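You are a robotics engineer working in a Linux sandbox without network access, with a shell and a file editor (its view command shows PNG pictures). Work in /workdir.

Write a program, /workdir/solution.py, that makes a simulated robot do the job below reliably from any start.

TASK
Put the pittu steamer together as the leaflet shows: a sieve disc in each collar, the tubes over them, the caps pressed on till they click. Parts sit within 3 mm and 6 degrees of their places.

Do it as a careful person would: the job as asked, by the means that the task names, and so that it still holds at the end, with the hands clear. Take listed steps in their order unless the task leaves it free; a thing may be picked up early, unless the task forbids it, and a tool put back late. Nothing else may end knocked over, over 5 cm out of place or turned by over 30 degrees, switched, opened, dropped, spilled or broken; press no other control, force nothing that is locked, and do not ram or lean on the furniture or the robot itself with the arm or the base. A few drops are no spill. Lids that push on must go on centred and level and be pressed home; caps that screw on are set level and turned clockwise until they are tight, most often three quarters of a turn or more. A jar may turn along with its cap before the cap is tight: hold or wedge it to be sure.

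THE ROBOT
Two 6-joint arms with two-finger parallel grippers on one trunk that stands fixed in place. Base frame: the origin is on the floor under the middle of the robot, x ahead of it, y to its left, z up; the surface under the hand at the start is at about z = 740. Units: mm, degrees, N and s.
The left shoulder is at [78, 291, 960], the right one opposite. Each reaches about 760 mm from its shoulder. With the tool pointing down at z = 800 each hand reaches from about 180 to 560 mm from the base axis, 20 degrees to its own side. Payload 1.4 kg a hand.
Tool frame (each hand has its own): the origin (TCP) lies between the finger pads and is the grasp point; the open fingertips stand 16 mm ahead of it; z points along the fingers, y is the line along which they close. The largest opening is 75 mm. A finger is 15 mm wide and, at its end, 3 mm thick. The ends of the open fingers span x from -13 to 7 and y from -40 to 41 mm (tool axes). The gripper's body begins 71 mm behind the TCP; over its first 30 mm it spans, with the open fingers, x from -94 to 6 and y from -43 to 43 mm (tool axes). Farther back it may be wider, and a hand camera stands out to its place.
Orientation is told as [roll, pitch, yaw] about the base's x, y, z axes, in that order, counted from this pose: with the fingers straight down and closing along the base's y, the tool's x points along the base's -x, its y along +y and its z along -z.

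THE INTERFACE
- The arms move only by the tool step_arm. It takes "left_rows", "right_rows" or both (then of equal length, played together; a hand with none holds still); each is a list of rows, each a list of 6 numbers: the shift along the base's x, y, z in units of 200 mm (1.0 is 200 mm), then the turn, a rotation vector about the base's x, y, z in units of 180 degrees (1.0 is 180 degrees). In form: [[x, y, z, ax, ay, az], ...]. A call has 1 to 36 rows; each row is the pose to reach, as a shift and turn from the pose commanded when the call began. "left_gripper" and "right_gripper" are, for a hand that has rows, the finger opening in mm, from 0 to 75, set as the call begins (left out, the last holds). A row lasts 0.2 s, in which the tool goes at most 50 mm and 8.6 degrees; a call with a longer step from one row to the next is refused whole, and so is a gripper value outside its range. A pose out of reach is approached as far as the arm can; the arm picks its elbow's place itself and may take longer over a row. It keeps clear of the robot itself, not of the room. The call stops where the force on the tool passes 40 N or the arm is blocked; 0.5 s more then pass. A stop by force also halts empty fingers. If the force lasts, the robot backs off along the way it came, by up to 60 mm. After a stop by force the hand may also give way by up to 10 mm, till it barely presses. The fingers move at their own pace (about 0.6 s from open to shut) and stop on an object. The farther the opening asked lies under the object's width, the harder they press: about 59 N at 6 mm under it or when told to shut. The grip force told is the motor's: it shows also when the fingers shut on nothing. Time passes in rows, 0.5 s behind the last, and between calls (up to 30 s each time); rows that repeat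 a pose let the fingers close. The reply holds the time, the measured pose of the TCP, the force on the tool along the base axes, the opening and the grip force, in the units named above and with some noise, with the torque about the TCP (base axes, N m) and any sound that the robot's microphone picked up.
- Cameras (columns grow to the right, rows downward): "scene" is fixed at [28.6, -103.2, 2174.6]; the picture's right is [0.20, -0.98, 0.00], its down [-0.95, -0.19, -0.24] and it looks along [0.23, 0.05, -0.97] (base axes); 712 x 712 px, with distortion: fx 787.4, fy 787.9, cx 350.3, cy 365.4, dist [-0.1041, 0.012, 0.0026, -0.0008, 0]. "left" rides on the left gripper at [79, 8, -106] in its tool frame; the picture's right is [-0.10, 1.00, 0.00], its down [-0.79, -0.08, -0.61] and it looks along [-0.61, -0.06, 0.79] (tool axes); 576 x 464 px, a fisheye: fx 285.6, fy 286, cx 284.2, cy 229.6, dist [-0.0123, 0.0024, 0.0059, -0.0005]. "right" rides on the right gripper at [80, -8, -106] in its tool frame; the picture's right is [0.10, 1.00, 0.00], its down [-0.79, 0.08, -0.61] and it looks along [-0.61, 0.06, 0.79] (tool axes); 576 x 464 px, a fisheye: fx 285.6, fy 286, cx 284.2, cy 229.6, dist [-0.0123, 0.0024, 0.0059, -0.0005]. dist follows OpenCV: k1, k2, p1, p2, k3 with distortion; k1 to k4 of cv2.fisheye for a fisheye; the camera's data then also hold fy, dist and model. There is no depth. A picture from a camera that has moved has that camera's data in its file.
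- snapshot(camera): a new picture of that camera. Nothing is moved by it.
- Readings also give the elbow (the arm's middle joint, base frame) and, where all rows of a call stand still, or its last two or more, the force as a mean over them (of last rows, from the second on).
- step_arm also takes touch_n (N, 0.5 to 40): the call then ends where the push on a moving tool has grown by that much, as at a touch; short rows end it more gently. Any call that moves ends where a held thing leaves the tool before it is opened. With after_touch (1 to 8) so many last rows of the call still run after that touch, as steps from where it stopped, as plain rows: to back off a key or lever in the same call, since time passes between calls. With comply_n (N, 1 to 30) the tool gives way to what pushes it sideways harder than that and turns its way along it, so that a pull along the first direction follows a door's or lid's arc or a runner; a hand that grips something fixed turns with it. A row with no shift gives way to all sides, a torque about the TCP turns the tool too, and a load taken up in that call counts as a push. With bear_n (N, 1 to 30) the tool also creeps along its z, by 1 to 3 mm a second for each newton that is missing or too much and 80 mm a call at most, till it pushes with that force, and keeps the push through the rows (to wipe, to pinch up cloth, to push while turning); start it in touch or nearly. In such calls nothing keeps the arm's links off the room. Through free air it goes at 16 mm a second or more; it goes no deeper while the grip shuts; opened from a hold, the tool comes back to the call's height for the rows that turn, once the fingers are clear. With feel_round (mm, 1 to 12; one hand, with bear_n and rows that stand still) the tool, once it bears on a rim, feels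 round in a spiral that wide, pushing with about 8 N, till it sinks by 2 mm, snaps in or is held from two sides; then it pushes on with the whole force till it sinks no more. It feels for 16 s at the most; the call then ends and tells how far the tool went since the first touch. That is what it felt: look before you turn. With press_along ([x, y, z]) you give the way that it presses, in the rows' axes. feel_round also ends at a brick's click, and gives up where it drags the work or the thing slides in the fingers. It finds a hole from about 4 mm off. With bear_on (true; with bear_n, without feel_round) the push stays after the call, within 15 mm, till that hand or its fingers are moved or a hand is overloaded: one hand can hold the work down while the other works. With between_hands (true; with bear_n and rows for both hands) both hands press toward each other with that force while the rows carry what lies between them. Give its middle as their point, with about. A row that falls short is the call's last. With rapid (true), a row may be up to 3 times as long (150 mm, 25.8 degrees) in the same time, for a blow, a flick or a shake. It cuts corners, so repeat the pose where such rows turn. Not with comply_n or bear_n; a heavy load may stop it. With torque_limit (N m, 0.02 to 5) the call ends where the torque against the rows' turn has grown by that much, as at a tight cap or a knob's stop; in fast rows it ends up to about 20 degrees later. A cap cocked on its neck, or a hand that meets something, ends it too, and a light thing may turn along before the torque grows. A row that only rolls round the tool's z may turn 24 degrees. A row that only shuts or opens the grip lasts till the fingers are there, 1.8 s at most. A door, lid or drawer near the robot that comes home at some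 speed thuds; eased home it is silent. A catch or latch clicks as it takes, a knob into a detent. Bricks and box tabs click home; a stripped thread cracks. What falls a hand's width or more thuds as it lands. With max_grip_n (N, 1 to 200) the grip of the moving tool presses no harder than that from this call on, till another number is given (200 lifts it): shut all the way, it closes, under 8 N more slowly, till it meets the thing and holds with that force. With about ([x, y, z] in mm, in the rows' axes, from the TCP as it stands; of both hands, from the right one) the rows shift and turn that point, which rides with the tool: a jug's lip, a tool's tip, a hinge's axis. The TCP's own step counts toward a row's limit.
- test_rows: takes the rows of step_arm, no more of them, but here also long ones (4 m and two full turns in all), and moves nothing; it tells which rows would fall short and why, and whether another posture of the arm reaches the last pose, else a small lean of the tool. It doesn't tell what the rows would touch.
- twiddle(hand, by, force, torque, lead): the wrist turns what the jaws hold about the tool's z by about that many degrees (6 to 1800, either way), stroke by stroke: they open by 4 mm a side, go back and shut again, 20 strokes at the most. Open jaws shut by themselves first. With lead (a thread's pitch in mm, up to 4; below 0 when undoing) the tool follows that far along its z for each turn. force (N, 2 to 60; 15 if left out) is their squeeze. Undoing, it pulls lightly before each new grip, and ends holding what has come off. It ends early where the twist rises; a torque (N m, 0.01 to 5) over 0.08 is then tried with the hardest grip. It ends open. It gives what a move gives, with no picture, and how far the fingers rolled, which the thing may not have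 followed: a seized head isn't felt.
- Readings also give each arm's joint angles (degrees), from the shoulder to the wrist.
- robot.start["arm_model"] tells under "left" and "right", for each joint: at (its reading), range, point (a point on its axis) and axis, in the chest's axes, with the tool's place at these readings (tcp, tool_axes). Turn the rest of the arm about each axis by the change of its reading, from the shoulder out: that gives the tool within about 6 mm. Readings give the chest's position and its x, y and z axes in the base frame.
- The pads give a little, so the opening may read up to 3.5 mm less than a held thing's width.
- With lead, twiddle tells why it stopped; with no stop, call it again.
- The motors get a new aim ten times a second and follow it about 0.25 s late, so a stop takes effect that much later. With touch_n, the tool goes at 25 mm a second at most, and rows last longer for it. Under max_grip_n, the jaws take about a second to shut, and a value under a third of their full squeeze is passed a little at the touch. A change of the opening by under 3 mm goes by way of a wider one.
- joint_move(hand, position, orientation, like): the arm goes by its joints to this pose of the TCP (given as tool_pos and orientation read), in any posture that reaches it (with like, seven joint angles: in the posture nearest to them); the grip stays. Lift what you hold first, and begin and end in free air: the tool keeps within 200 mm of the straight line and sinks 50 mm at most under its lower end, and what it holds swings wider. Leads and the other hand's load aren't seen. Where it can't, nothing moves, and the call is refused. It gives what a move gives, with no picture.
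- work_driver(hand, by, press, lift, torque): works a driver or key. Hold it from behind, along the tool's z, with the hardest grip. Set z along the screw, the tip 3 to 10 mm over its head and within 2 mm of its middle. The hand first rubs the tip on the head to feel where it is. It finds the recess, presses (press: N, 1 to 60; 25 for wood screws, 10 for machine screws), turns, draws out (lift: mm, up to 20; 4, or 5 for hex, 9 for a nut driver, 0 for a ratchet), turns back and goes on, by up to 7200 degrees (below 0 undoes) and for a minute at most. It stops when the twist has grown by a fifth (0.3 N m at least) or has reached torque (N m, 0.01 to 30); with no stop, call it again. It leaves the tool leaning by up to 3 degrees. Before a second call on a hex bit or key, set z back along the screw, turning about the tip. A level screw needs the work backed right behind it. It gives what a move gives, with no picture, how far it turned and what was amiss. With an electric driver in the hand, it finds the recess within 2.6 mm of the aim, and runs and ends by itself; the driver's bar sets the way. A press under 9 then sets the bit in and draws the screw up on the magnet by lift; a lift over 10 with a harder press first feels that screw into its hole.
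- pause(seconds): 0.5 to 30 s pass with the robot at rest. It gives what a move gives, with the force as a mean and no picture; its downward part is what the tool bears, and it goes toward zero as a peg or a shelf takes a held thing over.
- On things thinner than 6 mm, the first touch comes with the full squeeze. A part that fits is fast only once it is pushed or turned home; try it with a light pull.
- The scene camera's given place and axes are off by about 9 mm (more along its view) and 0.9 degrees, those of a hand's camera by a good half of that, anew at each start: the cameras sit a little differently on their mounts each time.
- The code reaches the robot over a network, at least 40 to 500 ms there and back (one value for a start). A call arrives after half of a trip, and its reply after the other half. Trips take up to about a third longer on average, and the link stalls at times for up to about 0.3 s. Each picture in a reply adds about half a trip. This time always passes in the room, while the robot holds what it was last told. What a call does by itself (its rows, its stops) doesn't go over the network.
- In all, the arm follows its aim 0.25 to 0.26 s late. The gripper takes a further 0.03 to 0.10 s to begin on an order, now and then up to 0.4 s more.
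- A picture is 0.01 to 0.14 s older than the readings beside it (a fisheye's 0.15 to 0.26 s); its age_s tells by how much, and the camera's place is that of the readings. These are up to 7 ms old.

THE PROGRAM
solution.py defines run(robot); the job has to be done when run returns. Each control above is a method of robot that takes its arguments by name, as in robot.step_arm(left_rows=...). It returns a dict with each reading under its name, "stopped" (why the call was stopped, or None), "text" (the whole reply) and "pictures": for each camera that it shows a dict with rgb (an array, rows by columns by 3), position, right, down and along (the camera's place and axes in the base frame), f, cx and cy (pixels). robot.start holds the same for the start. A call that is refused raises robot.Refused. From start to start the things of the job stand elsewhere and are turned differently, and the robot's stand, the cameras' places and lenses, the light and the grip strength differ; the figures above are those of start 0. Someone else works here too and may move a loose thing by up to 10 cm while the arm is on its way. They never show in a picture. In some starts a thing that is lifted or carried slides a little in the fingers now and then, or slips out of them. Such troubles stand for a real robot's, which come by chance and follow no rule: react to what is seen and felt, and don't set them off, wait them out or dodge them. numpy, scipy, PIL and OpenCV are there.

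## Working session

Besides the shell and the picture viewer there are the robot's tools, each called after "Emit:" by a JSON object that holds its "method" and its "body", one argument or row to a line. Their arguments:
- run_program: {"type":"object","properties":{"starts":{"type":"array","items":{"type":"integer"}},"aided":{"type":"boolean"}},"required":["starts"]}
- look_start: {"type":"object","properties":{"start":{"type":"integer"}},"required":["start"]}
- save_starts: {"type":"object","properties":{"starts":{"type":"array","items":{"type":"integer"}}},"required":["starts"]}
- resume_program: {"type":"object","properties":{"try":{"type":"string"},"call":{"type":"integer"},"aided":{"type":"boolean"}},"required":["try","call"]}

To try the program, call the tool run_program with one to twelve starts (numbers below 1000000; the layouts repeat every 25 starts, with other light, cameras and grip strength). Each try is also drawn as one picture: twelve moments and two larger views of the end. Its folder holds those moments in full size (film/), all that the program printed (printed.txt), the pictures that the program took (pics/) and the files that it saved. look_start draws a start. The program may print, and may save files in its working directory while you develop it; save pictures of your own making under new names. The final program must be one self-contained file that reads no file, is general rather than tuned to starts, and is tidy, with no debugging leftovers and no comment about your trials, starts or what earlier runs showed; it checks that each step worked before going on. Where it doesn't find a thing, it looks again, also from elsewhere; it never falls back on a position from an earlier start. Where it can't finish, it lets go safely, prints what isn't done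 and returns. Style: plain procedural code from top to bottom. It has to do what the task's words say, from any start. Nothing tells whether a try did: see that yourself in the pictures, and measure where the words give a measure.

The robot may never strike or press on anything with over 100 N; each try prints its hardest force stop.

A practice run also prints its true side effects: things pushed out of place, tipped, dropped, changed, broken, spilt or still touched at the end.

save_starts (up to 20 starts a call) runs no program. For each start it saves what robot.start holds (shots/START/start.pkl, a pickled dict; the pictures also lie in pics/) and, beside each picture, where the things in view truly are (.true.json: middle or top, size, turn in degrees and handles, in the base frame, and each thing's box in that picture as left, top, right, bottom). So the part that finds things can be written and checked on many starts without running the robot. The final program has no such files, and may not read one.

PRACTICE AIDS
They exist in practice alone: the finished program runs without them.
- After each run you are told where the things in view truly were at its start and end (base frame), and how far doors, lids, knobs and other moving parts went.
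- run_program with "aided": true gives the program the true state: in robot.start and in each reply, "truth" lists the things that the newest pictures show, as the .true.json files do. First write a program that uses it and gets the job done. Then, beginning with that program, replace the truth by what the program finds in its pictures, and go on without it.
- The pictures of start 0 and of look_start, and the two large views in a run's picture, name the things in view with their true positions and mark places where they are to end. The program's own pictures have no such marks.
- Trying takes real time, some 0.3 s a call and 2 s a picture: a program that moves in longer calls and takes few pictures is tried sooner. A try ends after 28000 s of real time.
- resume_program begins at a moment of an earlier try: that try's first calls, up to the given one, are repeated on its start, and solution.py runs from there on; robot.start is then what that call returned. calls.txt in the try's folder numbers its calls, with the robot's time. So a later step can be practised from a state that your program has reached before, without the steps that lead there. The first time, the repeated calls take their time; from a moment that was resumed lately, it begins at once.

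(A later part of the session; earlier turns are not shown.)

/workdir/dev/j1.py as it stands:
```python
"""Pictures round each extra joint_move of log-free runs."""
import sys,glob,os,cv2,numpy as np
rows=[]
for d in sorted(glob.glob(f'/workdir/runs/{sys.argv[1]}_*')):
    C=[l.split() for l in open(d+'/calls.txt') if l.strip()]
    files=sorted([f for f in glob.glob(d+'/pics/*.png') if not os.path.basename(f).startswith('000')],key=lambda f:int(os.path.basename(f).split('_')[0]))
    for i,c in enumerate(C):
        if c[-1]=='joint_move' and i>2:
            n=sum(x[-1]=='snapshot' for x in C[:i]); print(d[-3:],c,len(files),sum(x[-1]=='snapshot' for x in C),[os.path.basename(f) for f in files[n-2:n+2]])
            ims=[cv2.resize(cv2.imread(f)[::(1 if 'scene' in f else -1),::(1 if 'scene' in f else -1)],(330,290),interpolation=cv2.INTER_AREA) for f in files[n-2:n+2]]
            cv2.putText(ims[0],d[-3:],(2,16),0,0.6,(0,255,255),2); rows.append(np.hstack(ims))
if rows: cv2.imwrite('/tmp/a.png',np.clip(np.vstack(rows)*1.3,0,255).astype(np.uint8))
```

```bash
cd /workdir; sed -n 985,1130p solution.py; grep -n "by_joints\|def note" solution.py
```

```text
DROOP = np.array([0.0, -0.1, 0.0, 0.0, 0.0, 0.0])
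LINK_WEIGHTS = ((1, (0, 0, 140), 12.0), (2, (130, 0, 50), 10.0), (3, (0, 0, -50), 5.0),
                (6, GRIPPER_MIDDLE, GRIPPER_WEIGHT))
ROW_UNITS = np.array([200.0] * 3 + [180.0] * 3)


def motor_pose(hand, joints):
    """The tool pose as the robot reckons it from these joint angles."""
    return links(hand, nominal_base(hand), joints)[-1]


def friction_at(arm, joints):
    """How far each joint's command must lead it at this posture."""
    frames = links(arm["hand"], nominal_base(arm["hand"]), joints)
    borne = sum(torques(arm["hand"], frames, carry(frames[link], middle), weight) * (np.arange(6) <= link)
                for link, middle, weight in LINK_WEIGHTS)
    return arm["friction"] + FRICTION_PER_LOAD * abs(borne + load_torques(arm, joints)) / STIFFNESS


def at_ease(arm):
    """The command that leaves every joint in the middle of its friction."""
    return arm["read"] + arm["droop"] - load_torques(arm, arm["read"]) / STIFFNESS


def take_command(job, arm, joints):
    """Sets the command outright, where it is not known any more."""
    pose = motor_pose(arm["hand"], joints)
    angles = Rotation.from_matrix((pose @ DOWN)[:3, :3]).as_euler("xyz", degrees=True)
    arm["command"] = joints
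    try:
        note(job, job["robot"].joint_move(hand=arm["hand"], position=pose[:3, 3].tolist(), orientation=angles.tolist(),
                                          like=np.insert(joints, 2, 0.0).tolist()))
    except job["robot"].Refused as refusal:
        print("A move by the joints was refused:", refusal)


def send(job, arm, commands, opening=None):
    """Plays joint commands, one a row. Returns why the arm was stopped, or None."""
    hand, rows, last = arm["hand"], [], arm["command"]
    for command in commands:
        step = step_between(motor_pose(hand, last), motor_pose(hand, command))
        count = int(max(norm(step[:3]) / 45, norm(step[3:]) / 7.7)) + 1
        rows += list(np.linspace(last, command, count + 1)[1:])
        last = command
    for first in range(0, len(rows), 36):
        origin, batch = motor_pose(hand, arm["command"]), rows[first:first + 36]
        order = {hand + "_rows": [(step_between(origin, motor_pose(hand, row)) / ROW_UNITS).tolist() for row in batch]}
        if opening is not None:
            order[hand + "_gripper"] = float(opening)
        try:
            reply = note(job, job["robot"].step_arm(**order))
        except job["robot"].Refused as refusal:
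            print("A move was refused:", refusal)
            return "refused"
        arm["command"] = batch[-1]
        if reply["stopped"]:
            take_command(job, arm, at_ease(arm))
            return reply["stopped"]
    return None


def set_jaws(job, arm, opening):
    return send(job, arm, [at_ease(arm)] * 4, opening)


def glide(job, arm, waypoints, speed=40.0, opening=None, free=True):
    """Moves smoothly through true joint angles at up to speed mm a row. Returns why it was stopped, or None."""
    corners = np.vstack([true_joints(arm), waypoints])
    legs = np.abs(np.diff(corners, axis=0))
    lengths = np.r_[0, np.cumsum(np.maximum(norm(legs[:, :3] * (8, 8, 6), axis=1), legs[:, 3:].max(1) * 6) + 1e-6)]
    share = np.linspace(0, 1, int(1.5 * lengths[-1] / speed + np.sqrt(lengths[-1]) / 5) + 3)[1:]
    reached = lengths[-1] * share**2 * (3 - 2 * share)
    push, last, commands = np.zeros(6), corners[0], []
    for joints in np.array([np.interp(reached, lengths, column) for column in corners.T]).T:
        push, last = np.clip(push + (joints - last) / 0.08, -1, 1), joints
        play = ((1 - abs(push)) * arm["play"] - push) * arm["error"][BACKLASH]
        motors = joints - joint_error(arm, joints - arm["error"][JOINTS]) - play
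        lead = push * friction_at(arm, motors)
        commands.append(motors + lead + arm["droop"] - load_torques(arm, motors) / STIFFNESS)
    stopped = send(job, arm, commands + commands[-1:] * 3 + [commands[-1] - lead], opening)
    miss = arm["read"] - motors
    if free and not stopped:
        if abs(miss).max() > 4:
            take_command(job, arm, at_ease(arm))
            return "held back"
        miss = np.clip(miss, -0.6, 0.6) * (abs(push) == 1)
        arm["droop"] -= 0.15 * miss
        arm["friction"] = np.clip(arm["friction"] - 0.15 * miss * push, 0.5 * FRICTION, 1.7 * FRICTION)
    return stopped


def settle(job, arm, joints, point, within, tries=5):
    """Corrects the posture till a point that rides with the tool is within so many mm of its aim, seen from above.

    The last millimetres are left to the wrist, whose steps are the finest.
    """
    wanted = tool_pose(arm, joints)
    for attempt in range(tries + 1):
        now = true_joints(arm)
        pose = tool_pose(arm)
        off, swing = carry(wanted, point) - carry(pose, point), norm(step_between(pose, wanted)[3:])
        if norm(off[:2]) < within and abs(off[2]) < 1.5 * within + 0.5 and swing < 1.6:
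            return True
        if attempt == tries:
            break
        moves = jacobian(arm["hand"], links(arm["hand"], true_base(arm), now), carry(pose, point))[:3, 3:5]
        trim = np.linalg.lstsq(moves[:2], off[:2], rcond=None)[0]
        by_wrist = norm(trim) < 1.0 and abs(off[2] - moves[2] @ trim) < 1.5 * within + 0.3 and swing < 1.0
        goal = now + np.r_[0, 0, 0, trim, 0] if by_wrist else joints
        if glide(job, arm, [np.where(abs(goal - now) > 0.08, goal, now)]):
            break
    return False


# ---------------------------------------------------------------- keeping clear

REST = np.array([-12.0, -22.0, 105.0, 76.0, 90.0, 0.0])
CLUTTER_HEIGHT = 270.0
TRUNK = ((190.0, 865.0), (130.0, 1000.0))
ROOMY = 30.0
TIGHT = 5.0


def on_map(values, points):
    """The values of a map of the table under points."""
    cells = np.clip(np.round((points[..., :2] - AREA_CORNER) / CELL).astype(int), 0, np.array(AREA_CELLS) - 1)
    return values[cells[..., 0], cells[..., 1]]


def gaps_to(part, points):
    """The distance from each point to the part."""
    local = carry(inv(part_pose(part)), points)
    out, z = np.hypot(local[..., 0], local[..., 1]), local[..., 2]
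    return np.min([np.hypot(np.maximum(out - radius, 0), np.maximum(np.maximum(low - z, z - high), 0))
                   for radius, low, high in SHAPES[part["kind"]]["solids"]], axis=0)


def clearance(job, arm, postures, opening, load=None, skip=()):
    """The least gap between the arm with its load (kind, pose in the tool's frame) and all else, for each posture.

    The parts in skip are meant to be touched by the fingers and the load, and so is the table, by the load.
    """
    centres, radii = body_balls(arm, postures, opening)
    gaps = centres[..., 2] - TABLE - radii + 14 * (radii < 2)
    if load is not None:
        points = carry(links(arm["hand"], true_base(arm), postures)[-1] @ load[1], skin(load[0]))
934:def note(job, reply):
```

```bash
cd /workdir; sed -n 1790,2047p solution.py
```

```text
        part["trust"] = 1
        observe(job, arm["hand"], [part])
        joints = joints_for(arm, part["pose"] @ grasp)
        if (part["found"] is not False or "tips" in grip) and joints is not None:
            settle(job, arm, joints, UP * grip["ahead"], 1.3)
            set_jaws(job, arm, 0)
    if arm["opening"] < EMPTY or abs(arm["opening"] - grip["width"]) > 3.5:
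        set_jaws(job, arm, grip["open"])
        slide(job, arm, [tool_pose(arm) @ back])
        return False
    take_hold(job, plan)
    slide(job, arm, [shift(0, 0, LIFT) @ tool_pose(arm)])
    return bool(still_held(job, arm))


def tool_over(arm, place, yaw):
    """The tool pose that has the held part over this place, as it is to be let go."""
    return tool_at(arm["plan"]["release"] @ present_hold(arm), shift(*place), yaw)


def height_over(part, seat):
    """How far the held part is from being all the way down."""
    return part_pose(part)[2, 3] - part["arm"]["plan"]["release"][2, 3] - seat_place(seat)[2]


def landing(arm, joints, goal):
    """Brings the held part to the height of goal by the shoulder alone.

    Returns that posture, the shift that is then left to goal, and the shift that a degree of each joint makes.
    """
    for _ in range(3):
        foot = (tool_pose(arm, joints) @ arm["held"]["pose"])[:3, 3]
        moves = jacobian(arm["hand"], links(arm["hand"], true_base(arm), joints), foot)[:3]
        joints = joints + SHOULDER * (goal[2] - foot[2]) / moves[2, 1]
    return joints, goal - foot, moves


def line_up(job, arm, goal, yaw):
    """Hovers the held part where the shoulder alone lowers it upright onto goal; the wrist makes the fine steps."""
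    part, entry = arm["held"], joints_for(arm, tool_over(arm, goal, yaw))
    if entry is None:
        return False
    hover = landing(arm, entry, goal + UP * 8)[0]
    for attempt in range(14):
        now = true_joints(arm)
        landed, off, moves = landing(arm, now, goal)
        trim = np.zeros(6)
        trim[[1, 3, 4]] = np.linalg.solve(moves[:, [1, 3, 4]], off)
        tilt, trimmed_tilt = (tilt_of(tool_pose(arm, joints) @ part["pose"]) for joints in (landed, landed + trim))
        gap, within = part_pose(part)[2, 3] - goal[2], 0.55 + 0.03 * attempt
        if 2 < gap < 15 and norm(off[:2]) < within and tilt < 1.2:
            break
        if 3 < gap < 15 and trimmed_tilt < 0.9 + 0.02 * attempt:
            joints = now + trim * (1 - SHOULDER) * (abs(trim) * norm(moves[:2], axis=0) > 0.6 * within)
        else:
            joints = np.where(abs(hover - now) > (0.08, 0.3, 0.15, 0.1, 0.1, 0.3), hover, now)
        if glide(job, arm, [joints]):
            return False
    return True


def bear_down(job, arm, force):
    """Bears straight down on the held part with this force (N)."""
    frames = links(arm["hand"], nominal_base(arm["hand"]), arm["read"])
    middle = carry(frames[-1], UP * arm["plan"]["grip"]["ahead"])
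    command = at_ease(arm) + torques(arm["hand"], frames, middle, force) / STIFFNESS
    send(job, arm, [*np.linspace(arm["command"], command, 4)[1:], command, command])


def press_home(job, arm, seat):
    """Lowers the held part all the way and presses on it, on a cap till it clicks. Returns whether it is home."""
    part = arm["held"]
    slide(job, arm, [shift(0, 0, -height_over(part, seat) - 3) @ tool_pose(arm)], 5, free=False)
    needs_click = part["kind"] == "cap" and seat[0] is not None
    for force in (6, 10, 14, 19, 25) if needs_click else (5, 9):
        bear_down(job, arm, force)
        home = job["clicked"] if needs_click else height_over(part, seat) < 2.8
        if home:
            break
    bear_down(job, arm, 2)
    return home


def find_seat(job, arm, seat, yaw):
    """Lowers the held part onto the rim of its seat, a little aside each time, till it goes in and all the way home."""
    part = arm["held"]
    depth = STEPS[part["kind"]]["depth"]
    if not slide(job, arm, [tool_over(arm, seat_place(seat) + UP * (depth + 10), yaw)], 12):
        return False
    for offset in SEARCH:
        if not still_held(job, arm, [seat[0]]) or False in (part["found"], seat[0]["found"]):
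            return False
        goal = seat_place(seat) + (*offset, depth)
        if not line_up(job, arm, goal, yaw):
            return False
        if glide(job, arm, [landing(arm, true_joints(arm), goal - UP * 10)[0]], 4, free=False):
            return False
        if height_over(part, seat) > depth - 2.0:
            glide(job, arm, [landing(arm, true_joints(arm), goal + UP * 9)[0]], 6, free=False)
        elif press_home(job, arm, seat):
            return True
        else:
            slide(job, arm, [shift(0, 0, depth + 9 - height_over(part, seat)) @ tool_pose(arm)], 6, free=False)
    return False


def sits_right(job, shot, part):
    """Checks in the picture that the part is in its seat; where not, its estimate becomes what the picture shows."""
    part["done"] = False
    fit = locate(job, shot, part, 2.0)
    if fit:
        off = step_between(part["pose"], fit["pose"])
        off = np.maximum(abs(off) - 1.5 * np.sqrt(np.diag(fit["noise"])), 0) * np.sign(off)
        if norm(off[:2]) > 2.5 or off[2] > 2.2 or norm(off[3:5]) > STEPS[part["kind"]]["askew"]:
            part["pose"] = fit["pose"]
            job["spread"][states(part), states(part)] += slack_of(part, 0.7)
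            return False
    if fit is False and part["kind"] == "disc":
        give_up(part)
    part["done"] = fit is not False
    return part["done"]


def arrive(job, plan):
    """Brings the held part over its seat. Returns whether both are seen, and under a tube the disc is in place."""
    arm, part, seat = plan["arm"], plan["part"], plan["seat"]
    there = travel(job, arm, tool_over(arm, seat_place(seat) + UP * height_of_arrival(part, seat), plan["yaw"]))
    if not there and arm["opening"] > EMPTY:
        job["barred"].append(seat_place(seat))
    parents = stack_of(seat[0])[:1]
    for parent in parents:
        parent["trust"] = 0
    shot = still_held(job, arm, parents)
    if not (there and shot):
        return False
    look_again(job, arm, [part, *parents])
    if any(each["found"] is False or each["pose"] is None for each in [part, *parents] if parents):
        return False
    return all(sits_right(job, shot, disc) for disc in seated(job, "disc")
               if part["kind"] == "tube" and norm(seat_place(disc["seat"]) - seat_place(seat)) < 20)


def set_down(job, plan):
    """Takes the held part from over its seat to where it is let go. Returns whether it got there.

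    A spot on the table is barred where the part meets something first, or cannot be stood upright at once.
    """
    arm, seat, tipped = plan["arm"], plan["seat"], 0 < plan["tip"] < FALLEN
    if seat[0] is not None:
        return find_seat(job, arm, seat, plan["yaw"])
    slide(job, arm, [tool_over(arm, seat_place(seat) + UP * (0 if tipped else 8), plan["yaw"])], 12)
    down = tipped or press_home(job, arm, seat) or height_over(plan["part"], seat) < 7
    if not down or plan["tip"] > FALLEN:
        job["barred"].append(seat_place(seat))
    return down


def deliver(job, plan):
    """Sets the held part in its seat and lets go. Returns whether it sits there."""
    arm, part, seat = plan["arm"], plan["part"], plan["seat"]
    parent, job["clicked"] = seat[0], False
    if not arrive(job, plan):
        return False
    if not set_down(job, plan):
        slide(job, arm, [shift(0, 0, LIFT) @ tool_pose(arm)])
        still_held(job, arm)
        return False
    put_in_seat(job, part, seat)
    set_jaws(job, arm, plan["grip"]["open"])
    slide(job, arm, [tool_pose(arm) @ shift(0, 0, -plan["grip"]["back"])])
    part["moves"] += 1
    shot = observe(job, arm["hand"], [parent or part])
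    if parent is None:
        return part["found"] is not False
    return job["clicked"] or part["moves"] > 6 or sits_right(job, shot, part)


# ---------------------------------------------------------------- the job

def park(job):
    """Draws the arms back, out of the scene camera's view of the table."""
    for arm in job["arms"].values():
        if abs(arm["read"] - REST).max() > 10:
            travel(job, arm, tool_pose(arm, REST + arm["error"][JOINTS]))


def sought(job):
    """The missing parts that are still worth a search, and the steamer's lid if it was not seen where it belongs."""
    return ([part for part in missing(job) if len(part["hunts"]) < 4]
            + [lid for lid in seated(job, "lid") if lid["trust"] < 0])


def search(job, shots, thorough):
    """Looks round from the empty hands while something is sought, and at last hunts for it in all the pictures."""
    for hand, arm in job["arms"].items():
        for view in VIEWS:
            for rise in (0, 40, 80) if (thorough or sought(job)) and arm["held"] is None else ():
                pose = shift(0, 0, rise) @ view_pose(hand, view)
                joints = joints_for(arm, pose)
                roomy = joints is not None and clearance(job, arm, joints[None], 75)[0] > ROOMY
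                if roomy and travel(job, arm, pose, 75):
                    shots += [look_over(job, camera) for camera in [hand] + ["scene"] * (view is VIEWS[2])]
                    break
        park(job)
    for part in sought(job):
        if part["pose"] is None:
            hunt(job, shots, part, FALLS[part["kind"]])


def take_stock(job, thorough):
    """Clears the view, checks where everything stands, and looks for what is missing."""
    park(job)
    shot = look_over(job, "scene")
    for disc in seated(job, "disc"):
        if all(gap_beside(tube, disc["pose"][:2, 3], 0) > 0 for tube in known(job, "tube")):
            sits_right(job, shot, disc)
    search(job, [shot], thorough)


def assemble(job):
    """Seats the parts in the leaflet's order, one move at a time.

    Where there is no move to make it looks round again, and then goes closer to the map's clutter, which is drawn wide.
    """
    idle = 0
    for _ in range(60):
        take_stock(job, idle == 1)
        if next_kind(job) is None or idle > 3 or any(len(part["failed"]) > 10 for part in job["parts"]):
            return
        job["leeway"] = 9.0 * max(idle - 1, 0)
        plan = plan_next(job) if known(job, "pot") else NO_PLAN
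        idle = idle + 1 if plan is NO_PLAN else 0
        if idle:
            continue
        arm, part = plan["arm"], plan["part"]
        if not ((arm["held"] is part or pick(job, plan)) and deliver(job, plan)):
            part["failed"].append((arm["hand"], plan["lean"]))
            if len(part["failed"]) % 3 == 2 and part["arm"] is None and part["seat"] is None:
                give_up(part)


def empty_hands(job):
    """Sets down whatever is still held and draws the arms back."""
    for arm in job["arms"].values():
        for _ in range(3):
            plan = NO_PLAN if arm["held"] is None else plan_aside(job, arm["held"])
            if plan is not NO_PLAN:
                deliver(job, plan)
    park(job)


def run(robot):
    job = begin(robot)
    survey(job)
    assemble(job)
    empty_hands(job)
    undone = [part["kind"] for part in job["parts"][1:] if not part["done"]]
    print("Not in place: " + ", ".join(undone) if undone else "The steamer is put together.")
```

```bash
cd /workdir; cmp solution.py versions/v031_final.py && printf 'def run(robot):\n    print(robot.start["stopped"])\n    print(robot.start["text"])\n' > solution.py; cat solution.py
```

```text
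def run(robot):
    print(robot.start["stopped"])
    print(robot.start["text"])
```

Emit:
{"method": "resume_program", "body": {
  "try": "031_start941",
  "call": 56
}}

```text
start 941: the program ran to its end; ended at 132 s after 0 calls; force stops 0; side effects: none; picture: runs/032_start941/film.png
truly, at the start (base frame, mm): steamer pot middle [502.0, -120.0, 781.0], turned 8.0 degrees; three-collar lid middle [533.0, 116.0, 753.0], turned -2.0 degrees; sieve disc middle [372.0, 273.0, 751.0], turned -13.0 degrees; steaming tube middle [360.0, -475.0, 802.0], turned -113.0 degrees; sieve disc middle [343.0, 64.0, 751.0], turned 150.0 degrees; steaming tube middle [535.0, -534.0, 802.0], turned -140.0 degrees; sieve disc middle [356.0, -47.0, 751.0], turned -98.0 degrees; steaming tube middle [307.0, -136.0, 802.0], turned 3.0 degrees; tube cap middle [551.0, -296.0, 755.0], turned -124.0 degrees; tube cap middle [341.0, -354.0, 755.0], turned -13.0 degrees; tube cap middle [258.0, -462.0, 755.0], turned 66.0 degrees
truly, at the end (base frame, mm): steamer pot middle [465.0, -80.0, 781.0], turned 15.0 degrees; three-collar lid middle [533.0, 116.0, 753.0], turned -2.0 degrees; sieve disc middle [372.0, 273.0, 751.0], turned -13.0 degrees; steaming tube middle [360.0, -475.0, 802.0], turned -113.0 degrees; sieve disc middle [343.0, 64.0, 751.0], turned 150.0 degrees; steaming tube middle [535.0, -534.0, 802.0], turned -140.0 degrees; sieve disc middle [484.0, 290.0, 751.0], turned -49.0 degrees; steaming tube middle [307.0, -136.0, 802.0], turned 3.0 degrees; tube cap middle [551.0, -296.0, 755.0], turned -124.0 degrees; tube cap middle [341.0, -354.0, 755.0], turned -13.0 degrees; tube cap middle [258.0, -462.0, 755.0], turned 66.0 degrees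; leaflet middle [753.0, -139.0, 873.0], turned -90.0 degrees
stopped in row 11 (right hand): the held thing left the tool; the commanded pose is now the measured one
t: 131.5
left_tool_pos: [258.4, 340.3, 1056.7]
left_orientation: [-0.4, -21.6, 12.9]
left_ft_force: [0.8, 0.9, -1.5]
left_wrist_torque: [0.01, 0.01, 0.02]
left_gripper_width: 30.4
left_grip_force: 0.0
left_joint angles: [-11.7, -22.3, 0.0, 104.7, 76.0, 90.1, 1.1]
left_elbow: [-19.7, 282.9, 1203.3]
right_tool_pos: [377.3, 26.8, 877.8]
right_orientation: [4.4, -22.4, 34.0]
right_ft_force: [-7.3, -5.5, -1.0]
right_wrist_torque: [0.05, -0.04, -0.01]
right_gripper_width: 0.0
right_grip_force: 46.4
right_joint angles: [44.8, 31.9, 0.0, 87.5, 37.8, 89.7, 9.9]
right_elbow: [172.4, -189.7, 1183.3]
right joints allow a turn about the tool's z of: [110.0, -130.0]
chest position: [-0.0, 0.1, 960.0]
chest axes: [[1.0, 0.0, 0.0], [0.0, 1.0, 0.0], [0.0, 0.0, 1.0]]
stopped in row 11 (right hand): the held thing left the tool; the commanded pose is now the measured one
```

```bash
cd /workdir; cp versions/v031_final.py solution.py; cmp solution.py runs/031_start941/solution.py && echo "identical to the tested build"; wc -l solution.py
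```

```text
identical to the tested build
2047 solution.py
```

Emit:
{"method": "run_program", "body": {
  "starts": [1100,1202,1305,1406,1508,1609,1711,1812,1914,2117,2218,2321]
}}

```text
start 1100: the program ran to its end; ended at 693 s after 288 calls; force stops 0; side effects: none; picture: runs/033_start1100/film.png
truly, at the start (base frame, mm): steamer pot middle [484.0, 94.0, 781.0], turned 72.0 degrees; three-collar lid middle [617.0, 360.0, 753.0], turned 13.0 degrees; sieve disc middle [317.0, -1.0, 751.0], turned -108.0 degrees; steaming tube middle [506.0, -122.0, 802.0], turned 75.0 degrees; sieve disc middle [370.0, 428.0, 751.0], turned 12.0 degrees; steaming tube middle [536.0, -408.0, 802.0], turned -111.0 degrees; sieve disc middle [279.0, 225.0, 751.0], turned 114.0 degrees; steaming tube middle [396.0, -238.0, 802.0], turned 79.0 degrees; tube cap middle [287.0, -294.0, 755.0], turned 127.0 degrees; tube cap middle [367.0, -120.0, 755.0], turned -166.0 degrees; tube cap middle [403.0, -366.0, 755.0], turned -146.0 degrees
truly, at the end (base frame, mm): steamer pot middle [447.0, 10.0, 781.0], turned 59.0 degrees; three-collar lid middle [447.0, 9.0, 827.0], turned -35.0 degrees; steaming tube middle [394.0, 14.0, 887.0], turned -10.0 degrees; steaming tube middle [477.0, 52.0, 887.0], turned -61.0 degrees; steaming tube middle [468.0, -39.0, 887.0], turned 141.0 degrees; tube cap middle [394.0, 14.0, 953.0], turned 104.0 degrees; tube cap middle [477.0, 52.0, 953.0], turned 177.0 degrees; tube cap middle [468.0, -39.0, 953.0], turned -102.0 degrees; wide pierced sleeve middle [445.0, -545.0, 778.0], turned -90.0 degrees; stove wick middle [310.0, -624.0, 774.0], turned -90.0 degrees; stove wick middle [350.0, -624.0, 774.0],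 turned -90.0 degrees; stove wick middle [310.0, -660.0, 774.0], turned -90.0 degrees; stove wick middle [350.0, -660.0, 774.0], turned -90.0 degrees; wick block middle [330.0, -660.0, 753.0], turned -90.0 degrees
The steamer is put together.

start 1202: the program ran to its end; ended at 1235 s after 406 calls; force stops 0; side effects: none; picture: runs/033_start1202/film.png
truly, at the start (base frame, mm): steamer pot middle [543.0, 6.0, 781.0], turned -80.0 degrees; three-collar lid middle [521.0, 387.0, 753.0], turned -6.0 degrees; sieve disc middle [376.0, 355.0, 751.0], turned 170.0 degrees; steaming tube middle [570.0, -198.0, 802.0], turned -41.0 degrees; sieve disc middle [358.0, 463.0, 751.0], turned -177.0 degrees; steaming tube middle [527.0, -304.0, 802.0], turned 63.0 degrees; sieve disc middle [600.0, 164.0, 751.0], turned 99.0 degrees; steaming tube middle [739.0, -294.0, 802.0], turned -38.0 degrees; tube cap middle [322.0, 92.0, 755.0], turned 38.0 degrees; tube cap middle [446.0, -155.0, 755.0], turned -7.0 degrees; tube cap middle [316.0, -205.0, 755.0], turned 153.0 degrees
truly, at the end (base frame, mm): steamer pot middle [405.0, -21.0, 781.0], turned -56.0 degrees; three-collar lid middle [405.0, -20.0, 827.0], turned -43.0 degrees; steaming tube middle [441.0, 18.0, 887.0], turned -34.0 degrees; steaming tube middle [420.0, -70.0, 887.0], turned -18.0 degrees; steaming tube middle [354.0, -9.0, 887.0], turned -63.0 degrees; tube cap middle [441.0, 18.0, 953.0], turned 60.0 degrees; tube cap middle [354.0, -9.0, 953.0], turned 20.0 degrees; tube cap middle [420.0, -70.0, 953.0], turned 144.0 degrees; stove wick middle [360.0, -574.0, 774.0], turned -90.0 degrees; stove wick middle [400.0, -574.0, 774.0], turned -90.0 degrees; wide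 pierced sleeve middle [495.0, -495.0, 778.0], turned -90.0 degrees; stove wick middle [360.0, -610.0, 774.0], turned -90.0 degrees; stove wick middle [400.0, -610.0, 774.0], turned -90.0 degrees; wick block middle [380.0, -610.0, 753.0], turned -90.0 degrees; stove wick middle [360.0, -646.0, 774.0], turned -90.0 degrees; stove wick middle [400.0, -646.0, 774.0], turned -90.0 degrees
The steamer is put together.

start 1305: the program ran to its end; ended at 715 s after 307 calls; force stops 0; side effects: none; picture: runs/033_start1305/film.png
truly, at the start (base frame, mm): steamer pot middle [495.0, -75.0, 781.0], turned 101.0 degrees; three-collar lid middle [472.0, 253.0, 753.0], turned -165.0 degrees; sieve disc middle [310.0, -67.0, 751.0], turned 88.0 degrees; steaming tube middle [615.0, -376.0, 802.0], turned -164.0 degrees; sieve disc middle [308.0, 184.0, 751.0], turned -33.0 degrees; steaming tube middle [486.0, -347.0, 802.0], turned 74.0 degrees; sieve disc middle [424.0, 85.0, 751.0], turned -118.0 degrees; steaming tube middle [547.0, -244.0, 802.0], turned -92.0 degrees; tube cap middle [308.0, 62.0, 755.0], turned -44.0 degrees; tube cap middle [340.0, -267.0, 755.0], turned 3.0 degrees; tube cap middle [404.0, -483.0, 755.0], turned -83.0 degrees; stove wick middle [310.0, -674.0, 774.0], turned -90.0 degrees; stove wick middle [350.0, -674.0, 774.0], turned -90.0 degrees; wide pierced sleeve middle [445.0, -595.0, 778.0], turned -90.0 degrees; stove wick middle [310.0, -710.0, 774.0], turned -90.0 degrees; stove wick middle [350.0, -710.0, 774.0], turned -90.0 degrees
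truly, at the end (base frame, mm): steamer pot middle [438.0, -48.0, 781.0], turned 108.0 degrees; three-collar lid middle [439.0, -48.0, 827.0], turned 136.0 degrees; sieve disc middle [403.0, -86.0, 846.0], turned 95.0 degrees; steaming tube middle [403.0, -85.0, 887.0], turned -105.0 degrees; sieve disc middle [490.0, -60.0, 846.0], turned -67.0 degrees; steaming tube middle [489.0, -61.0, 887.0], turned 107.0 degrees; sieve disc middle [425.0, 1.0, 846.0], turned -87.0 degrees; steaming tube middle [424.0, 2.0, 887.0], turned -63.0 degrees; tube cap middle [489.0, -61.0, 953.0], turned -71.0 degrees; tube cap middle [403.0, -85.0, 953.0], turned 29.0 degrees; tube cap middle [424.0, 2.0, 953.0], turned -15.0 degrees; wide pierced sleeve middle [445.0, -595.0, 778.0], turned -90.0 degrees; stove wick middle [310.0, -674.0, 774.0], turned -90.0 degrees; stove wick middle [350.0, -674.0, 774.0], turned -90.0 degrees
The steamer is put together.

start 1406: the program ran to its end; ended at 750 s after 300 calls; force stops 0; side effects: none; picture: runs/033_start1406/film.png
truly, at the start (base frame, mm): steamer pot middle [540.0, -28.0, 781.0], turned -94.0 degrees; three-collar lid middle [595.0, 292.0, 753.0], turned -85.0 degrees; sieve disc middle [369.0, 58.0, 751.0], turned -36.0 degrees; steaming tube middle [649.0, -213.0, 802.0], turned 166.0 degrees; sieve disc middle [431.0, 156.0, 751.0], turned 104.0 degrees; steaming tube middle [608.0, -400.0, 802.0], turned -1.0 degrees; sieve disc middle [442.0, 382.0, 751.0], turned 29.0 degrees; steaming tube middle [507.0, -198.0, 802.0], turned 165.0 degrees; tube cap middle [385.0, -357.0, 755.0], turned -156.0 degrees; tube cap middle [399.0, -252.0, 755.0], turned -128.0 degrees; tube cap middle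 [521.0, -376.0, 755.0], turned -106.0 degrees; stove wick middle [410.0, -624.0, 774.0], turned -90.0 degrees; stove wick middle [410.0, -660.0, 774.0], turned -90.0 degrees; stove wick middle [450.0, -624.0, 774.0], turned -90.0 degrees; stove wick middle [450.0, -660.0, 774.0], turned -90.0 degrees; stove wick middle [410.0, -696.0, 774.0], turned -90.0 degrees
truly, at the end (base frame, mm): steamer pot middle [446.0, -48.0, 781.0], turned -109.0 degrees; three-collar lid middle [447.0, -49.0, 827.0], turned -102.0 degrees; sieve disc middle [431.0, 0.0, 846.0], turned -37.0 degrees; steaming tube middle [411.0, -88.0, 887.0], turned -151.0 degrees; sieve disc middle [498.0, -61.0, 846.0], turned 86.0 degrees; steaming tube middle [430.0, 0.0, 887.0], turned 49.0 degrees; sieve disc middle [412.0, -88.0, 846.0], turned -31.0 degrees; steaming tube middle [497.0, -60.0, 887.0], turned -179.0 degrees; tube cap middle [411.0, -88.0, 953.0], turned -115.0 degrees; tube cap middle [430.0, 0.0, 953.0], turned -97.0 degrees; tube cap middle [497.0, -60.0, 953.0], turned -68.0 degrees; stove wick middle [410.0, -624.0, 774.0], turned -90.0 degrees; stove wick middle [450.0, -624.0, 774.0], turned -90.0 degrees; wide pierced sleeve middle [545.0, -545.0, 778.0], turned -90.0 degrees
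The steamer is put together.

start 1508: the program ran to its end; ended at 732 s after 288 calls; force stops 0; side effects: none; picture: runs/033_start1508/film.png
truly, at the start (base frame, mm): steamer pot middle [512.0, -11.0, 781.0], turned -102.0 degrees; three-collar lid middle [515.0, 257.0, 753.0], turned -77.0 degrees; sieve disc middle [306.0, 195.0, 751.0], turned -118.0 degrees; steaming tube middle [565.0, -180.0, 802.0], turned -103.0 degrees; sieve disc middle [327.0, 366.0, 751.0], turned 11.0 degrees; steaming tube middle [590.0, -294.0, 802.0], turned -105.0 degrees; sieve disc middle [314.0, 118.0, 751.0], turned 162.0 degrees; steaming tube middle [528.0, -409.0, 802.0], turned 155.0 degrees; tube cap middle [310.0, -242.0, 755.0], turned -9.0 degrees; tube cap middle [342.0, -155.0, 755.0], turned -98.0 degrees; tube cap middle [401.0, -276.0, 755.0], turned -110.0 degrees; stove wick middle [310.0, -624.0, 774.0], turned -90.0 degrees; stove wick middle [350.0, -624.0, 774.0], turned -90.0 degrees; wide pierced sleeve middle [445.0, -545.0, 778.0], turned -90.0 degrees; stove wick middle [310.0, -660.0, 774.0], turned -90.0 degrees; stove wick middle [350.0, -660.0, 774.0], turned -90.0 degrees
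truly, at the end (base frame, mm): steamer pot middle [401.0, -19.0, 781.0], turned -93.0 degrees; three-collar lid middle [402.0, -20.0, 827.0], turned -103.0 degrees; steaming tube middle [366.0, -57.0, 887.0], turned -78.0 degrees; steaming tube middle [386.0, 30.0, 887.0], turned -60.0 degrees; steaming tube middle [452.0, -32.0, 887.0], turned -157.0 degrees; tube cap middle [386.0, 30.0, 953.0], turned 17.0 degrees; tube cap middle [366.0, -57.0, 953.0], turned -127.0 degrees; tube cap middle [452.0, -32.0, 953.0], turned -80.0 degrees; wide pierced sleeve middle [445.0, -545.0, 778.0], turned -90.0 degrees; stove wick middle [310.0, -624.0, 774.0], turned -90.0 degrees; stove wick middle [350.0, -624.0, 774.0], turned -90.0 degrees; stove wick middle [310.0, -660.0, 774.0], turned -90.0 degrees; stove wick middle [350.0, -660.0, 774.0], turned -90.0 degrees; wick block middle [330.0, -660.0, 753.0], turned -90.0 degrees
The steamer is put together.

start 1609: the program ran to its end; ended at 789 s after 328 calls; force stops 0; side effects: none; picture: runs/033_start1609/film.png
truly, at the start (base frame, mm): steamer pot middle [609.0, -66.0, 781.0], turned -82.0 degrees; three-collar lid middle [608.0, 234.0, 753.0], turned -94.0 degrees; sieve disc middle [388.0, 47.0, 751.0], turned 133.0 degrees; steaming tube middle [566.0, -240.0, 802.0], turned 125.0 degrees; sieve disc middle [442.0, 261.0, 751.0], turned -3.0 degrees; steaming tube middle [744.0, -340.0, 802.0], turned -50.0 degrees; sieve disc middle [403.0, 380.0, 751.0], turned 26.0 degrees; steaming tube middle [673.0, -448.0, 802.0], turned 65.0 degrees; tube cap middle [390.0, -70.0, 755.0], turned -105.0 degrees; tube cap middle [457.0, -282.0, 755.0], turned -62.0 degrees; tube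 cap middle [486.0, -459.0, 755.0], turned 80.0 degrees; stove wick middle [410.0, -674.0, 774.0], turned -90.0 degrees; stove wick middle [450.0, -674.0, 774.0], turned -90.0 degrees; stove wick middle [410.0, -710.0, 774.0], turned -90.0 degrees; wide pierced sleeve middle [545.0, -595.0, 778.0], turned -90.0 degrees; stove wick middle [450.0, -710.0, 774.0], turned -90.0 degrees
truly, at the end (base frame, mm): steamer pot middle [448.0, -68.0, 781.0], turned -93.0 degrees; three-collar lid middle [448.0, -69.0, 827.0], turned -104.0 degrees; sieve disc middle [500.0, -82.0, 846.0], turned 149.0 degrees; steaming tube middle [498.0, -81.0, 887.0], turned 146.0 degrees; sieve disc middle [413.0, -107.0, 846.0], turned -46.0 degrees; steaming tube middle [412.0, -107.0, 887.0], turned 2.0 degrees; sieve disc middle [433.0, -19.0, 846.0], turned -28.0 degrees; steaming tube middle [434.0, -19.0, 887.0], turned 75.0 degrees; tube cap middle [498.0, -81.0, 953.0], turned -114.0 degrees; tube cap middle [434.0, -19.0, 953.0], turned -27.0 degrees; tube cap middle [412.0, -107.0, 953.0], turned 129.0 degrees
The steamer is put together.

start 1711: the program ran to its end; ended at 776 s after 331 calls; force stops 0; side effects: none; picture: runs/033_start1711/film.png
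truly, at the start (base frame, mm): steamer pot middle [552.0, 19.0, 781.0], turned 92.0 degrees; three-collar lid middle [565.0, 247.0, 753.0], turned 94.0 degrees; sieve disc middle [360.0, 187.0, 751.0], turned 103.0 degrees; steaming tube middle [370.0, 94.0, 802.0], turned -108.0 degrees; sieve disc middle [383.0, 322.0, 751.0], turned -65.0 degrees; steaming tube middle [497.0, -210.0, 802.0], turned -35.0 degrees; sieve disc middle [428.0, 392.0, 751.0], turned 154.0 degrees; steaming tube middle [373.0, 2.0, 802.0], turned 104.0 degrees; tube cap middle [669.0, -133.0, 755.0], turned -97.0 degrees; tube cap middle [708.0, -234.0, 755.0], turned 167.0 degrees; tube cap middle [384.0, -370.0, 755.0], turned -22.0 degrees; stove wick middle [360.0, -574.0, 774.0], turned -90.0 degrees; stove wick middle [400.0, -574.0, 774.0], turned -90.0 degrees; stove wick middle [360.0, -610.0, 774.0], turned -90.0 degrees; stove wick middle [400.0, -610.0, 774.0], turned -90.0 degrees; wide pierced sleeve middle [495.0, -495.0, 778.0], turned -90.0 degrees
truly, at the end (base frame, mm): steamer pot middle [405.0, -46.0, 781.0], turned 98.0 degrees; three-collar lid middle [405.0, -47.0, 827.0], turned 95.0 degrees; steaming tube middle [352.0, -51.0, 887.0], turned -104.0 degrees; steaming tube middle [427.0, 0.0, 887.0], turned -7.0 degrees; steaming tube middle [434.0, -89.0, 887.0], turned 110.0 degrees; tube cap middle [434.0, -89.0, 953.0], turned -83.0 degrees; tube cap middle [352.0, -51.0, 953.0], turned -159.0 degrees; tube cap middle [427.0, 0.0, 953.0], turned 30.0 degrees; stove wick middle [360.0, -574.0, 774.0], turned -90.0 degrees; stove wick middle [400.0, -574.0, 774.0], turned -90.0 degrees; wide pierced sleeve middle [495.0, -495.0, 778.0], turned -90.0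 degrees; stove wick middle [360.0, -610.0, 774.0], turned -90.0 degrees; stove wick middle [400.0, -610.0, 774.0], turned -90.0 degrees; wick block middle [380.0, -610.0, 753.0], turned -90.0 degrees; stove wick middle [360.0, -646.0, 774.0], turned -90.0 degrees; stove wick middle [400.0, -646.0, 774.0], turned -90.0 degrees
The steamer is put together.

start 1812: the program ran to its end; ended at 640 s after 266 calls; force stops 0; side effects: none; picture: runs/033_start1812/film.png
truly, at the start (base frame, mm): steamer pot middle [465.0, -69.0, 781.0], turned -66.0 degrees; three-collar lid middle [484.0, 231.0, 753.0], turned -107.0 degrees; sieve disc middle [278.0, -33.0, 751.0], turned 111.0 degrees; steaming tube middle [544.0, -272.0, 802.0], turned 89.0 degrees; sieve disc middle [304.0, 155.0, 751.0], turned 125.0 degrees; steaming tube middle [606.0, -371.0, 802.0], turned -112.0 degrees; sieve disc middle [405.0, 402.0, 751.0], turned -55.0 degrees; steaming tube middle [344.0, -432.0, 802.0], turned -41.0 degrees; tube cap middle [476.0, -438.0, 755.0], turned -18.0 degrees; tube cap middle [276.0, -135.0, 755.0], turned 125.0 degrees; tube cap middle [389.0, -303.0, 755.0], turned 12.0 degrees; stove wick middle [310.0, -674.0, 774.0], turned -90.0 degrees; stove wick middle [350.0, -674.0, 774.0], turned -90.0 degrees; wide pierced sleeve middle [445.0, -595.0, 778.0], turned -90.0 degrees; stove wick middle [310.0, -710.0, 774.0], turned -90.0 degrees; stove wick middle [350.0, -710.0, 774.0], turned -90.0 degrees
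truly, at the end (base frame, mm): steamer pot middle [465.0, -69.0, 781.0], turned -66.0 degrees; three-collar lid middle [465.0, -69.0, 827.0], turned -162.0 degrees; sieve disc middle [499.0, -30.0, 846.0], turned 72.0 degrees; steaming tube middle [500.0, -30.0, 887.0], turned 117.0 degrees; sieve disc middle [481.0, -119.0, 846.0], turned 87.0 degrees; steaming tube middle [414.0, -58.0, 887.0], turned -70.0 degrees; sieve disc middle [415.0, -58.0, 846.0], turned -117.0 degrees; steaming tube middle [481.0, -118.0, 887.0], turned 47.0 degrees; tube cap middle [500.0, -30.0, 953.0], turned 32.0 degrees; tube cap middle [414.0, -58.0, 953.0], turned 103.0 degrees; tube cap middle [481.0, -118.0, 953.0], turned 35.0 degrees; wide pierced sleeve middle [445.0, -595.0, 778.0], turned -90.0 degrees; stove wick middle [310.0, -674.0, 774.0], turned -90.0 degrees; stove wick middle [350.0, -674.0, 774.0], turned -90.0 degrees
The steamer is put together.

start 1914: the program ran to its end; ended at 763 s after 324 calls; force stops 0; side effects: none; picture: runs/033_start1914/film.png
truly, at the start (base frame, mm): steamer pot middle [629.0, 14.0, 781.0], turned -96.0 degrees; three-collar lid middle [652.0, 247.0, 753.0], turned -2.0 degrees; sieve disc middle [437.0, -280.0, 751.0], turned 172.0 degrees; steaming tube middle [639.0, -260.0, 802.0], turned 57.0 degrees; sieve disc middle [494.0, 213.0, 751.0], turned -169.0 degrees; steaming tube middle [775.0, -295.0, 802.0], turned -36.0 degrees; sieve disc middle [473.0, 299.0, 751.0], turned -146.0 degrees; steaming tube middle [528.0, -321.0, 802.0], turned 173.0 degrees; tube cap middle [447.0, -20.0, 755.0], turned 19.0 degrees; tube cap middle [488.0, -171.0, 755.0], turned -41.0 degrees; tube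 cap middle [435.0, -362.0, 755.0], turned -158.0 degrees; stove wick middle [460.0, -624.0, 774.0], turned -90.0 degrees; stove wick middle [460.0, -660.0, 774.0], turned -90.0 degrees; stove wick middle [500.0, -624.0, 774.0], turned -90.0 degrees; stove wick middle [460.0, -696.0, 774.0], turned -90.0 degrees; wick block middle [480.0, -660.0, 753.0], turned -90.0 degrees
truly, at the end (base frame, mm): steamer pot middle [497.0, -34.0, 781.0], turned -88.0 degrees; three-collar lid middle [498.0, -34.0, 827.0], turned -37.0 degrees; sieve disc middle [519.0, -82.0, 846.0], turned -166.0 degrees; steaming tube middle [517.0, -83.0, 887.0], turned 98.0 degrees; sieve disc middle [446.0, -27.0, 846.0], turned 162.0 degrees; steaming tube middle [446.0, -28.0, 887.0], turned -1.0 degrees; sieve disc middle [530.0, 7.0, 846.0], turned -178.0 degrees; steaming tube middle [529.0, 6.0, 887.0], turned -151.0 degrees; tube cap middle [446.0, -28.0, 953.0], turned 19.0 degrees; tube cap middle [529.0, 6.0, 953.0], turned -90.0 degrees; tube cap middle [517.0, -83.0, 953.0], turned -123.0 degrees; stove wick middle [460.0, -624.0, 774.0], turned -90.0 degrees
The steamer is put together.

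start 2117: the program ran to its end; ended at 678 s after 295 calls; force stops 0; side effects: none; picture: runs/033_start2117/film.png
truly, at the start (base frame, mm): steamer pot middle [489.0, -82.0, 781.0], turned -96.0 degrees; three-collar lid middle [577.0, 195.0, 753.0], turned -89.0 degrees; sieve disc middle [442.0, 216.0, 751.0], turned 108.0 degrees; steaming tube middle [515.0, -396.0, 802.0], turned -168.0 degrees; sieve disc middle [334.0, 237.0, 751.0], turned -62.0 degrees; steaming tube middle [650.0, -394.0, 802.0], turned -74.0 degrees; sieve disc middle [429.0, 313.0, 751.0], turned -17.0 degrees; steaming tube middle [321.0, -250.0, 802.0], turned 154.0 degrees; tube cap middle [420.0, -305.0, 755.0], turned 85.0 degrees; tube cap middle [527.0, -309.0, 755.0], turned 178.0 degrees; tube cap middle [406.0, -418.0, 755.0], turned -70.0 degrees
truly, at the end (base frame, mm): steamer pot middle [398.0, -74.0, 781.0], turned -88.0 degrees; three-collar lid middle [398.0, -74.0, 827.0], turned -108.0 degrees; sieve disc middle [359.0, -109.0, 846.0], turned 66.0 degrees; steaming tube middle [447.0, -90.0, 887.0], turned -128.0 degrees; steaming tube middle [359.0, -109.0, 887.0], turned -33.0 degrees; steaming tube middle [386.0, -23.0, 887.0], turned 174.0 degrees; tube cap middle [386.0, -23.0, 953.0], turned 126.0 degrees; tube cap middle [447.0, -90.0, 953.0], turned -153.0 degrees; tube cap middle [359.0, -109.0, 953.0], turned -19.0 degrees
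The steamer is put together.

start 2218: the program ran to its end; ended at 797 s after 341 calls; force stops 0; side effects: none; picture: runs/033_start2218/film.png
truly, at the start (base frame, mm): steamer pot middle [625.0, -85.0, 781.0], turned 89.0 degrees; three-collar lid middle [581.0, 196.0, 753.0], turned -81.0 degrees; sieve disc middle [396.0, -296.0, 751.0], turned 91.0 degrees; steaming tube middle [520.0, -283.0, 802.0], turned -157.0 degrees; sieve disc middle [398.0, 316.0, 751.0], turned -88.0 degrees; steaming tube middle [762.0, -379.0, 802.0], turned 0.0 degrees; sieve disc middle [486.0, 10.0, 751.0], turned -91.0 degrees; steaming tube middle [577.0, -473.0, 802.0], turned 173.0 degrees; tube cap middle [463.0, -88.0, 755.0], turned -111.0 degrees; tube cap middle [371.0, -84.0, 755.0], turned -73.0 degrees; tube cap middle [471.0, -424.0, 755.0], turned 122.0 degrees; stove wick middle [410.0, -724.0, 774.0], turned -90.0 degrees; stove wick middle [450.0, -724.0, 774.0], turned -90.0 degrees; stove wick middle [410.0, -760.0, 774.0], turned -90.0 degrees; stove wick middle [450.0, -760.0, 774.0], turned -90.0 degrees; wick block middle [430.0, -760.0, 753.0], turned -90.0 degrees
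truly, at the end (base frame, mm): steamer pot middle [447.0, 34.0, 781.0], turned 90.0 degrees; three-collar lid middle [447.0, 34.0, 827.0], turned -155.0 degrees; steaming tube middle [476.0, 77.0, 887.0], turned -117.0 degrees; steaming tube middle [394.0, 39.0, 887.0], turned 92.0 degrees; steaming tube middle [468.0, -13.0, 887.0], turned -113.0 degrees; tube cap middle [476.0, 77.0, 953.0], turned -95.0 degrees; tube cap middle [468.0, -13.0, 953.0], turned -92.0 degrees; tube cap middle [394.0, 39.0, 953.0], turned -176.0 degrees
The steamer is put together.

start 2321: the program ran to its end; ended at 867 s after 324 calls; force stops 0; side effects: none; picture: runs/033_start2321/film.png
truly, at the start (base frame, mm): steamer pot middle [555.0, 62.0, 781.0], turned -91.0 degrees; three-collar lid middle [555.0, 328.0, 753.0], turned -85.0 degrees; sieve disc middle [323.0, 342.0, 751.0], turned 3.0 degrees; steaming tube middle [609.0, -202.0, 802.0], turned 135.0 degrees; sieve disc middle [347.0, -5.0, 751.0], turned 153.0 degrees; steaming tube middle [754.0, -251.0, 802.0], turned -173.0 degrees; sieve disc middle [406.0, 361.0, 751.0], turned 152.0 degrees; steaming tube middle [473.0, -230.0, 802.0], turned 93.0 degrees; tube cap middle [364.0, -168.0, 755.0], turned -41.0 degrees; tube cap middle [369.0, 193.0, 755.0], turned 49.0 degrees; tube cap middle [549.0, -88.0, 755.0], turned 79.0 degrees; stove wick middle [360.0, -574.0, 774.0], turned -90.0 degrees; stove wick middle [400.0, -574.0, 774.0], turned -90.0 degrees; stove wick middle [360.0, -610.0, 774.0], turned -90.0 degrees; wide pierced sleeve middle [495.0, -495.0, 778.0], turned -90.0 degrees; stove wick middle [400.0, -610.0, 774.0], turned -90.0 degrees
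truly, at the end (base frame, mm): steamer pot middle [398.0, 3.0, 781.0], turned -109.0 degrees; three-collar lid middle [398.0, 2.0, 827.0], turned -102.0 degrees; steaming tube middle [382.0, 52.0, 887.0], turned 172.0 degrees; steaming tube middle [363.0, -36.0, 887.0], turned -177.0 degrees; steaming tube middle [448.0, -8.0, 887.0], turned 120.0 degrees; tube cap middle [448.0, -8.0, 953.0], turned -27.0 degrees; tube cap middle [382.0, 52.0, 953.0], turned 30.0 degrees; tube cap middle [363.0, -36.0, 953.0], turned 97.0 degrees; stove wick middle [360.0, -574.0, 774.0], turned -90.0 degrees; stove wick middle [400.0, -574.0, 774.0], turned -90.0 degrees; wide pierced sleeve middle [495.0, -495.0, 778.0], turned -90.0 degrees; stove wick middle [360.0, -610.0, 774.0], turned -90.0 degrees; stove wick middle [400.0, -610.0, 774.0], turned -90.0 degrees; wick block middle [380.0, -610.0, 753.0], turned -90.0 degrees; stove wick middle [360.0, -646.0, 774.0], turned -90.0 degrees; stove wick middle [400.0, -646.0, 774.0], turned -90.0 degrees
The steamer is put together.
```

```bash
cd /workdir; rm -f /tmp/a.png; python dev/j1.py 033; for s in 1100 1202 1508 1711 2117 2218 2321; do echo $s $(ls runs/033_start$s/pics/*_scene.png | wc -l); done; cat runs/033_start1100/pics/000_scene.json | head -c 900
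```

```text
202 ['151', '413.2', 's', 'joint_move'] 132 132 ['178_right.png', '181_right.png', '186_scene.png', '188_left.png']
711 ['79', '185.1', 's', 'joint_move'] 102 102 ['094_left.png', '097_left.png', '102_scene.png', '104_left.png']
1100 17
1202 24
1508 17
1711 19
2117 16
2218 19
2321 18
{"position": [94.0, -708.6, 1473.4], "right": [0.9166, -0.3998, 0.0], "down": [-0.2604, -0.5972, -0.7587], "along": [0.3033, 0.6954, -0.6515], "f": 584.5, "cx": 350.3, "cy": 365.4, "fy": 584.9, "dist": [-0.1041, 0.012, 0.0026, -0.0008, 0], "model": "radial", "age_s": 0.083}
```

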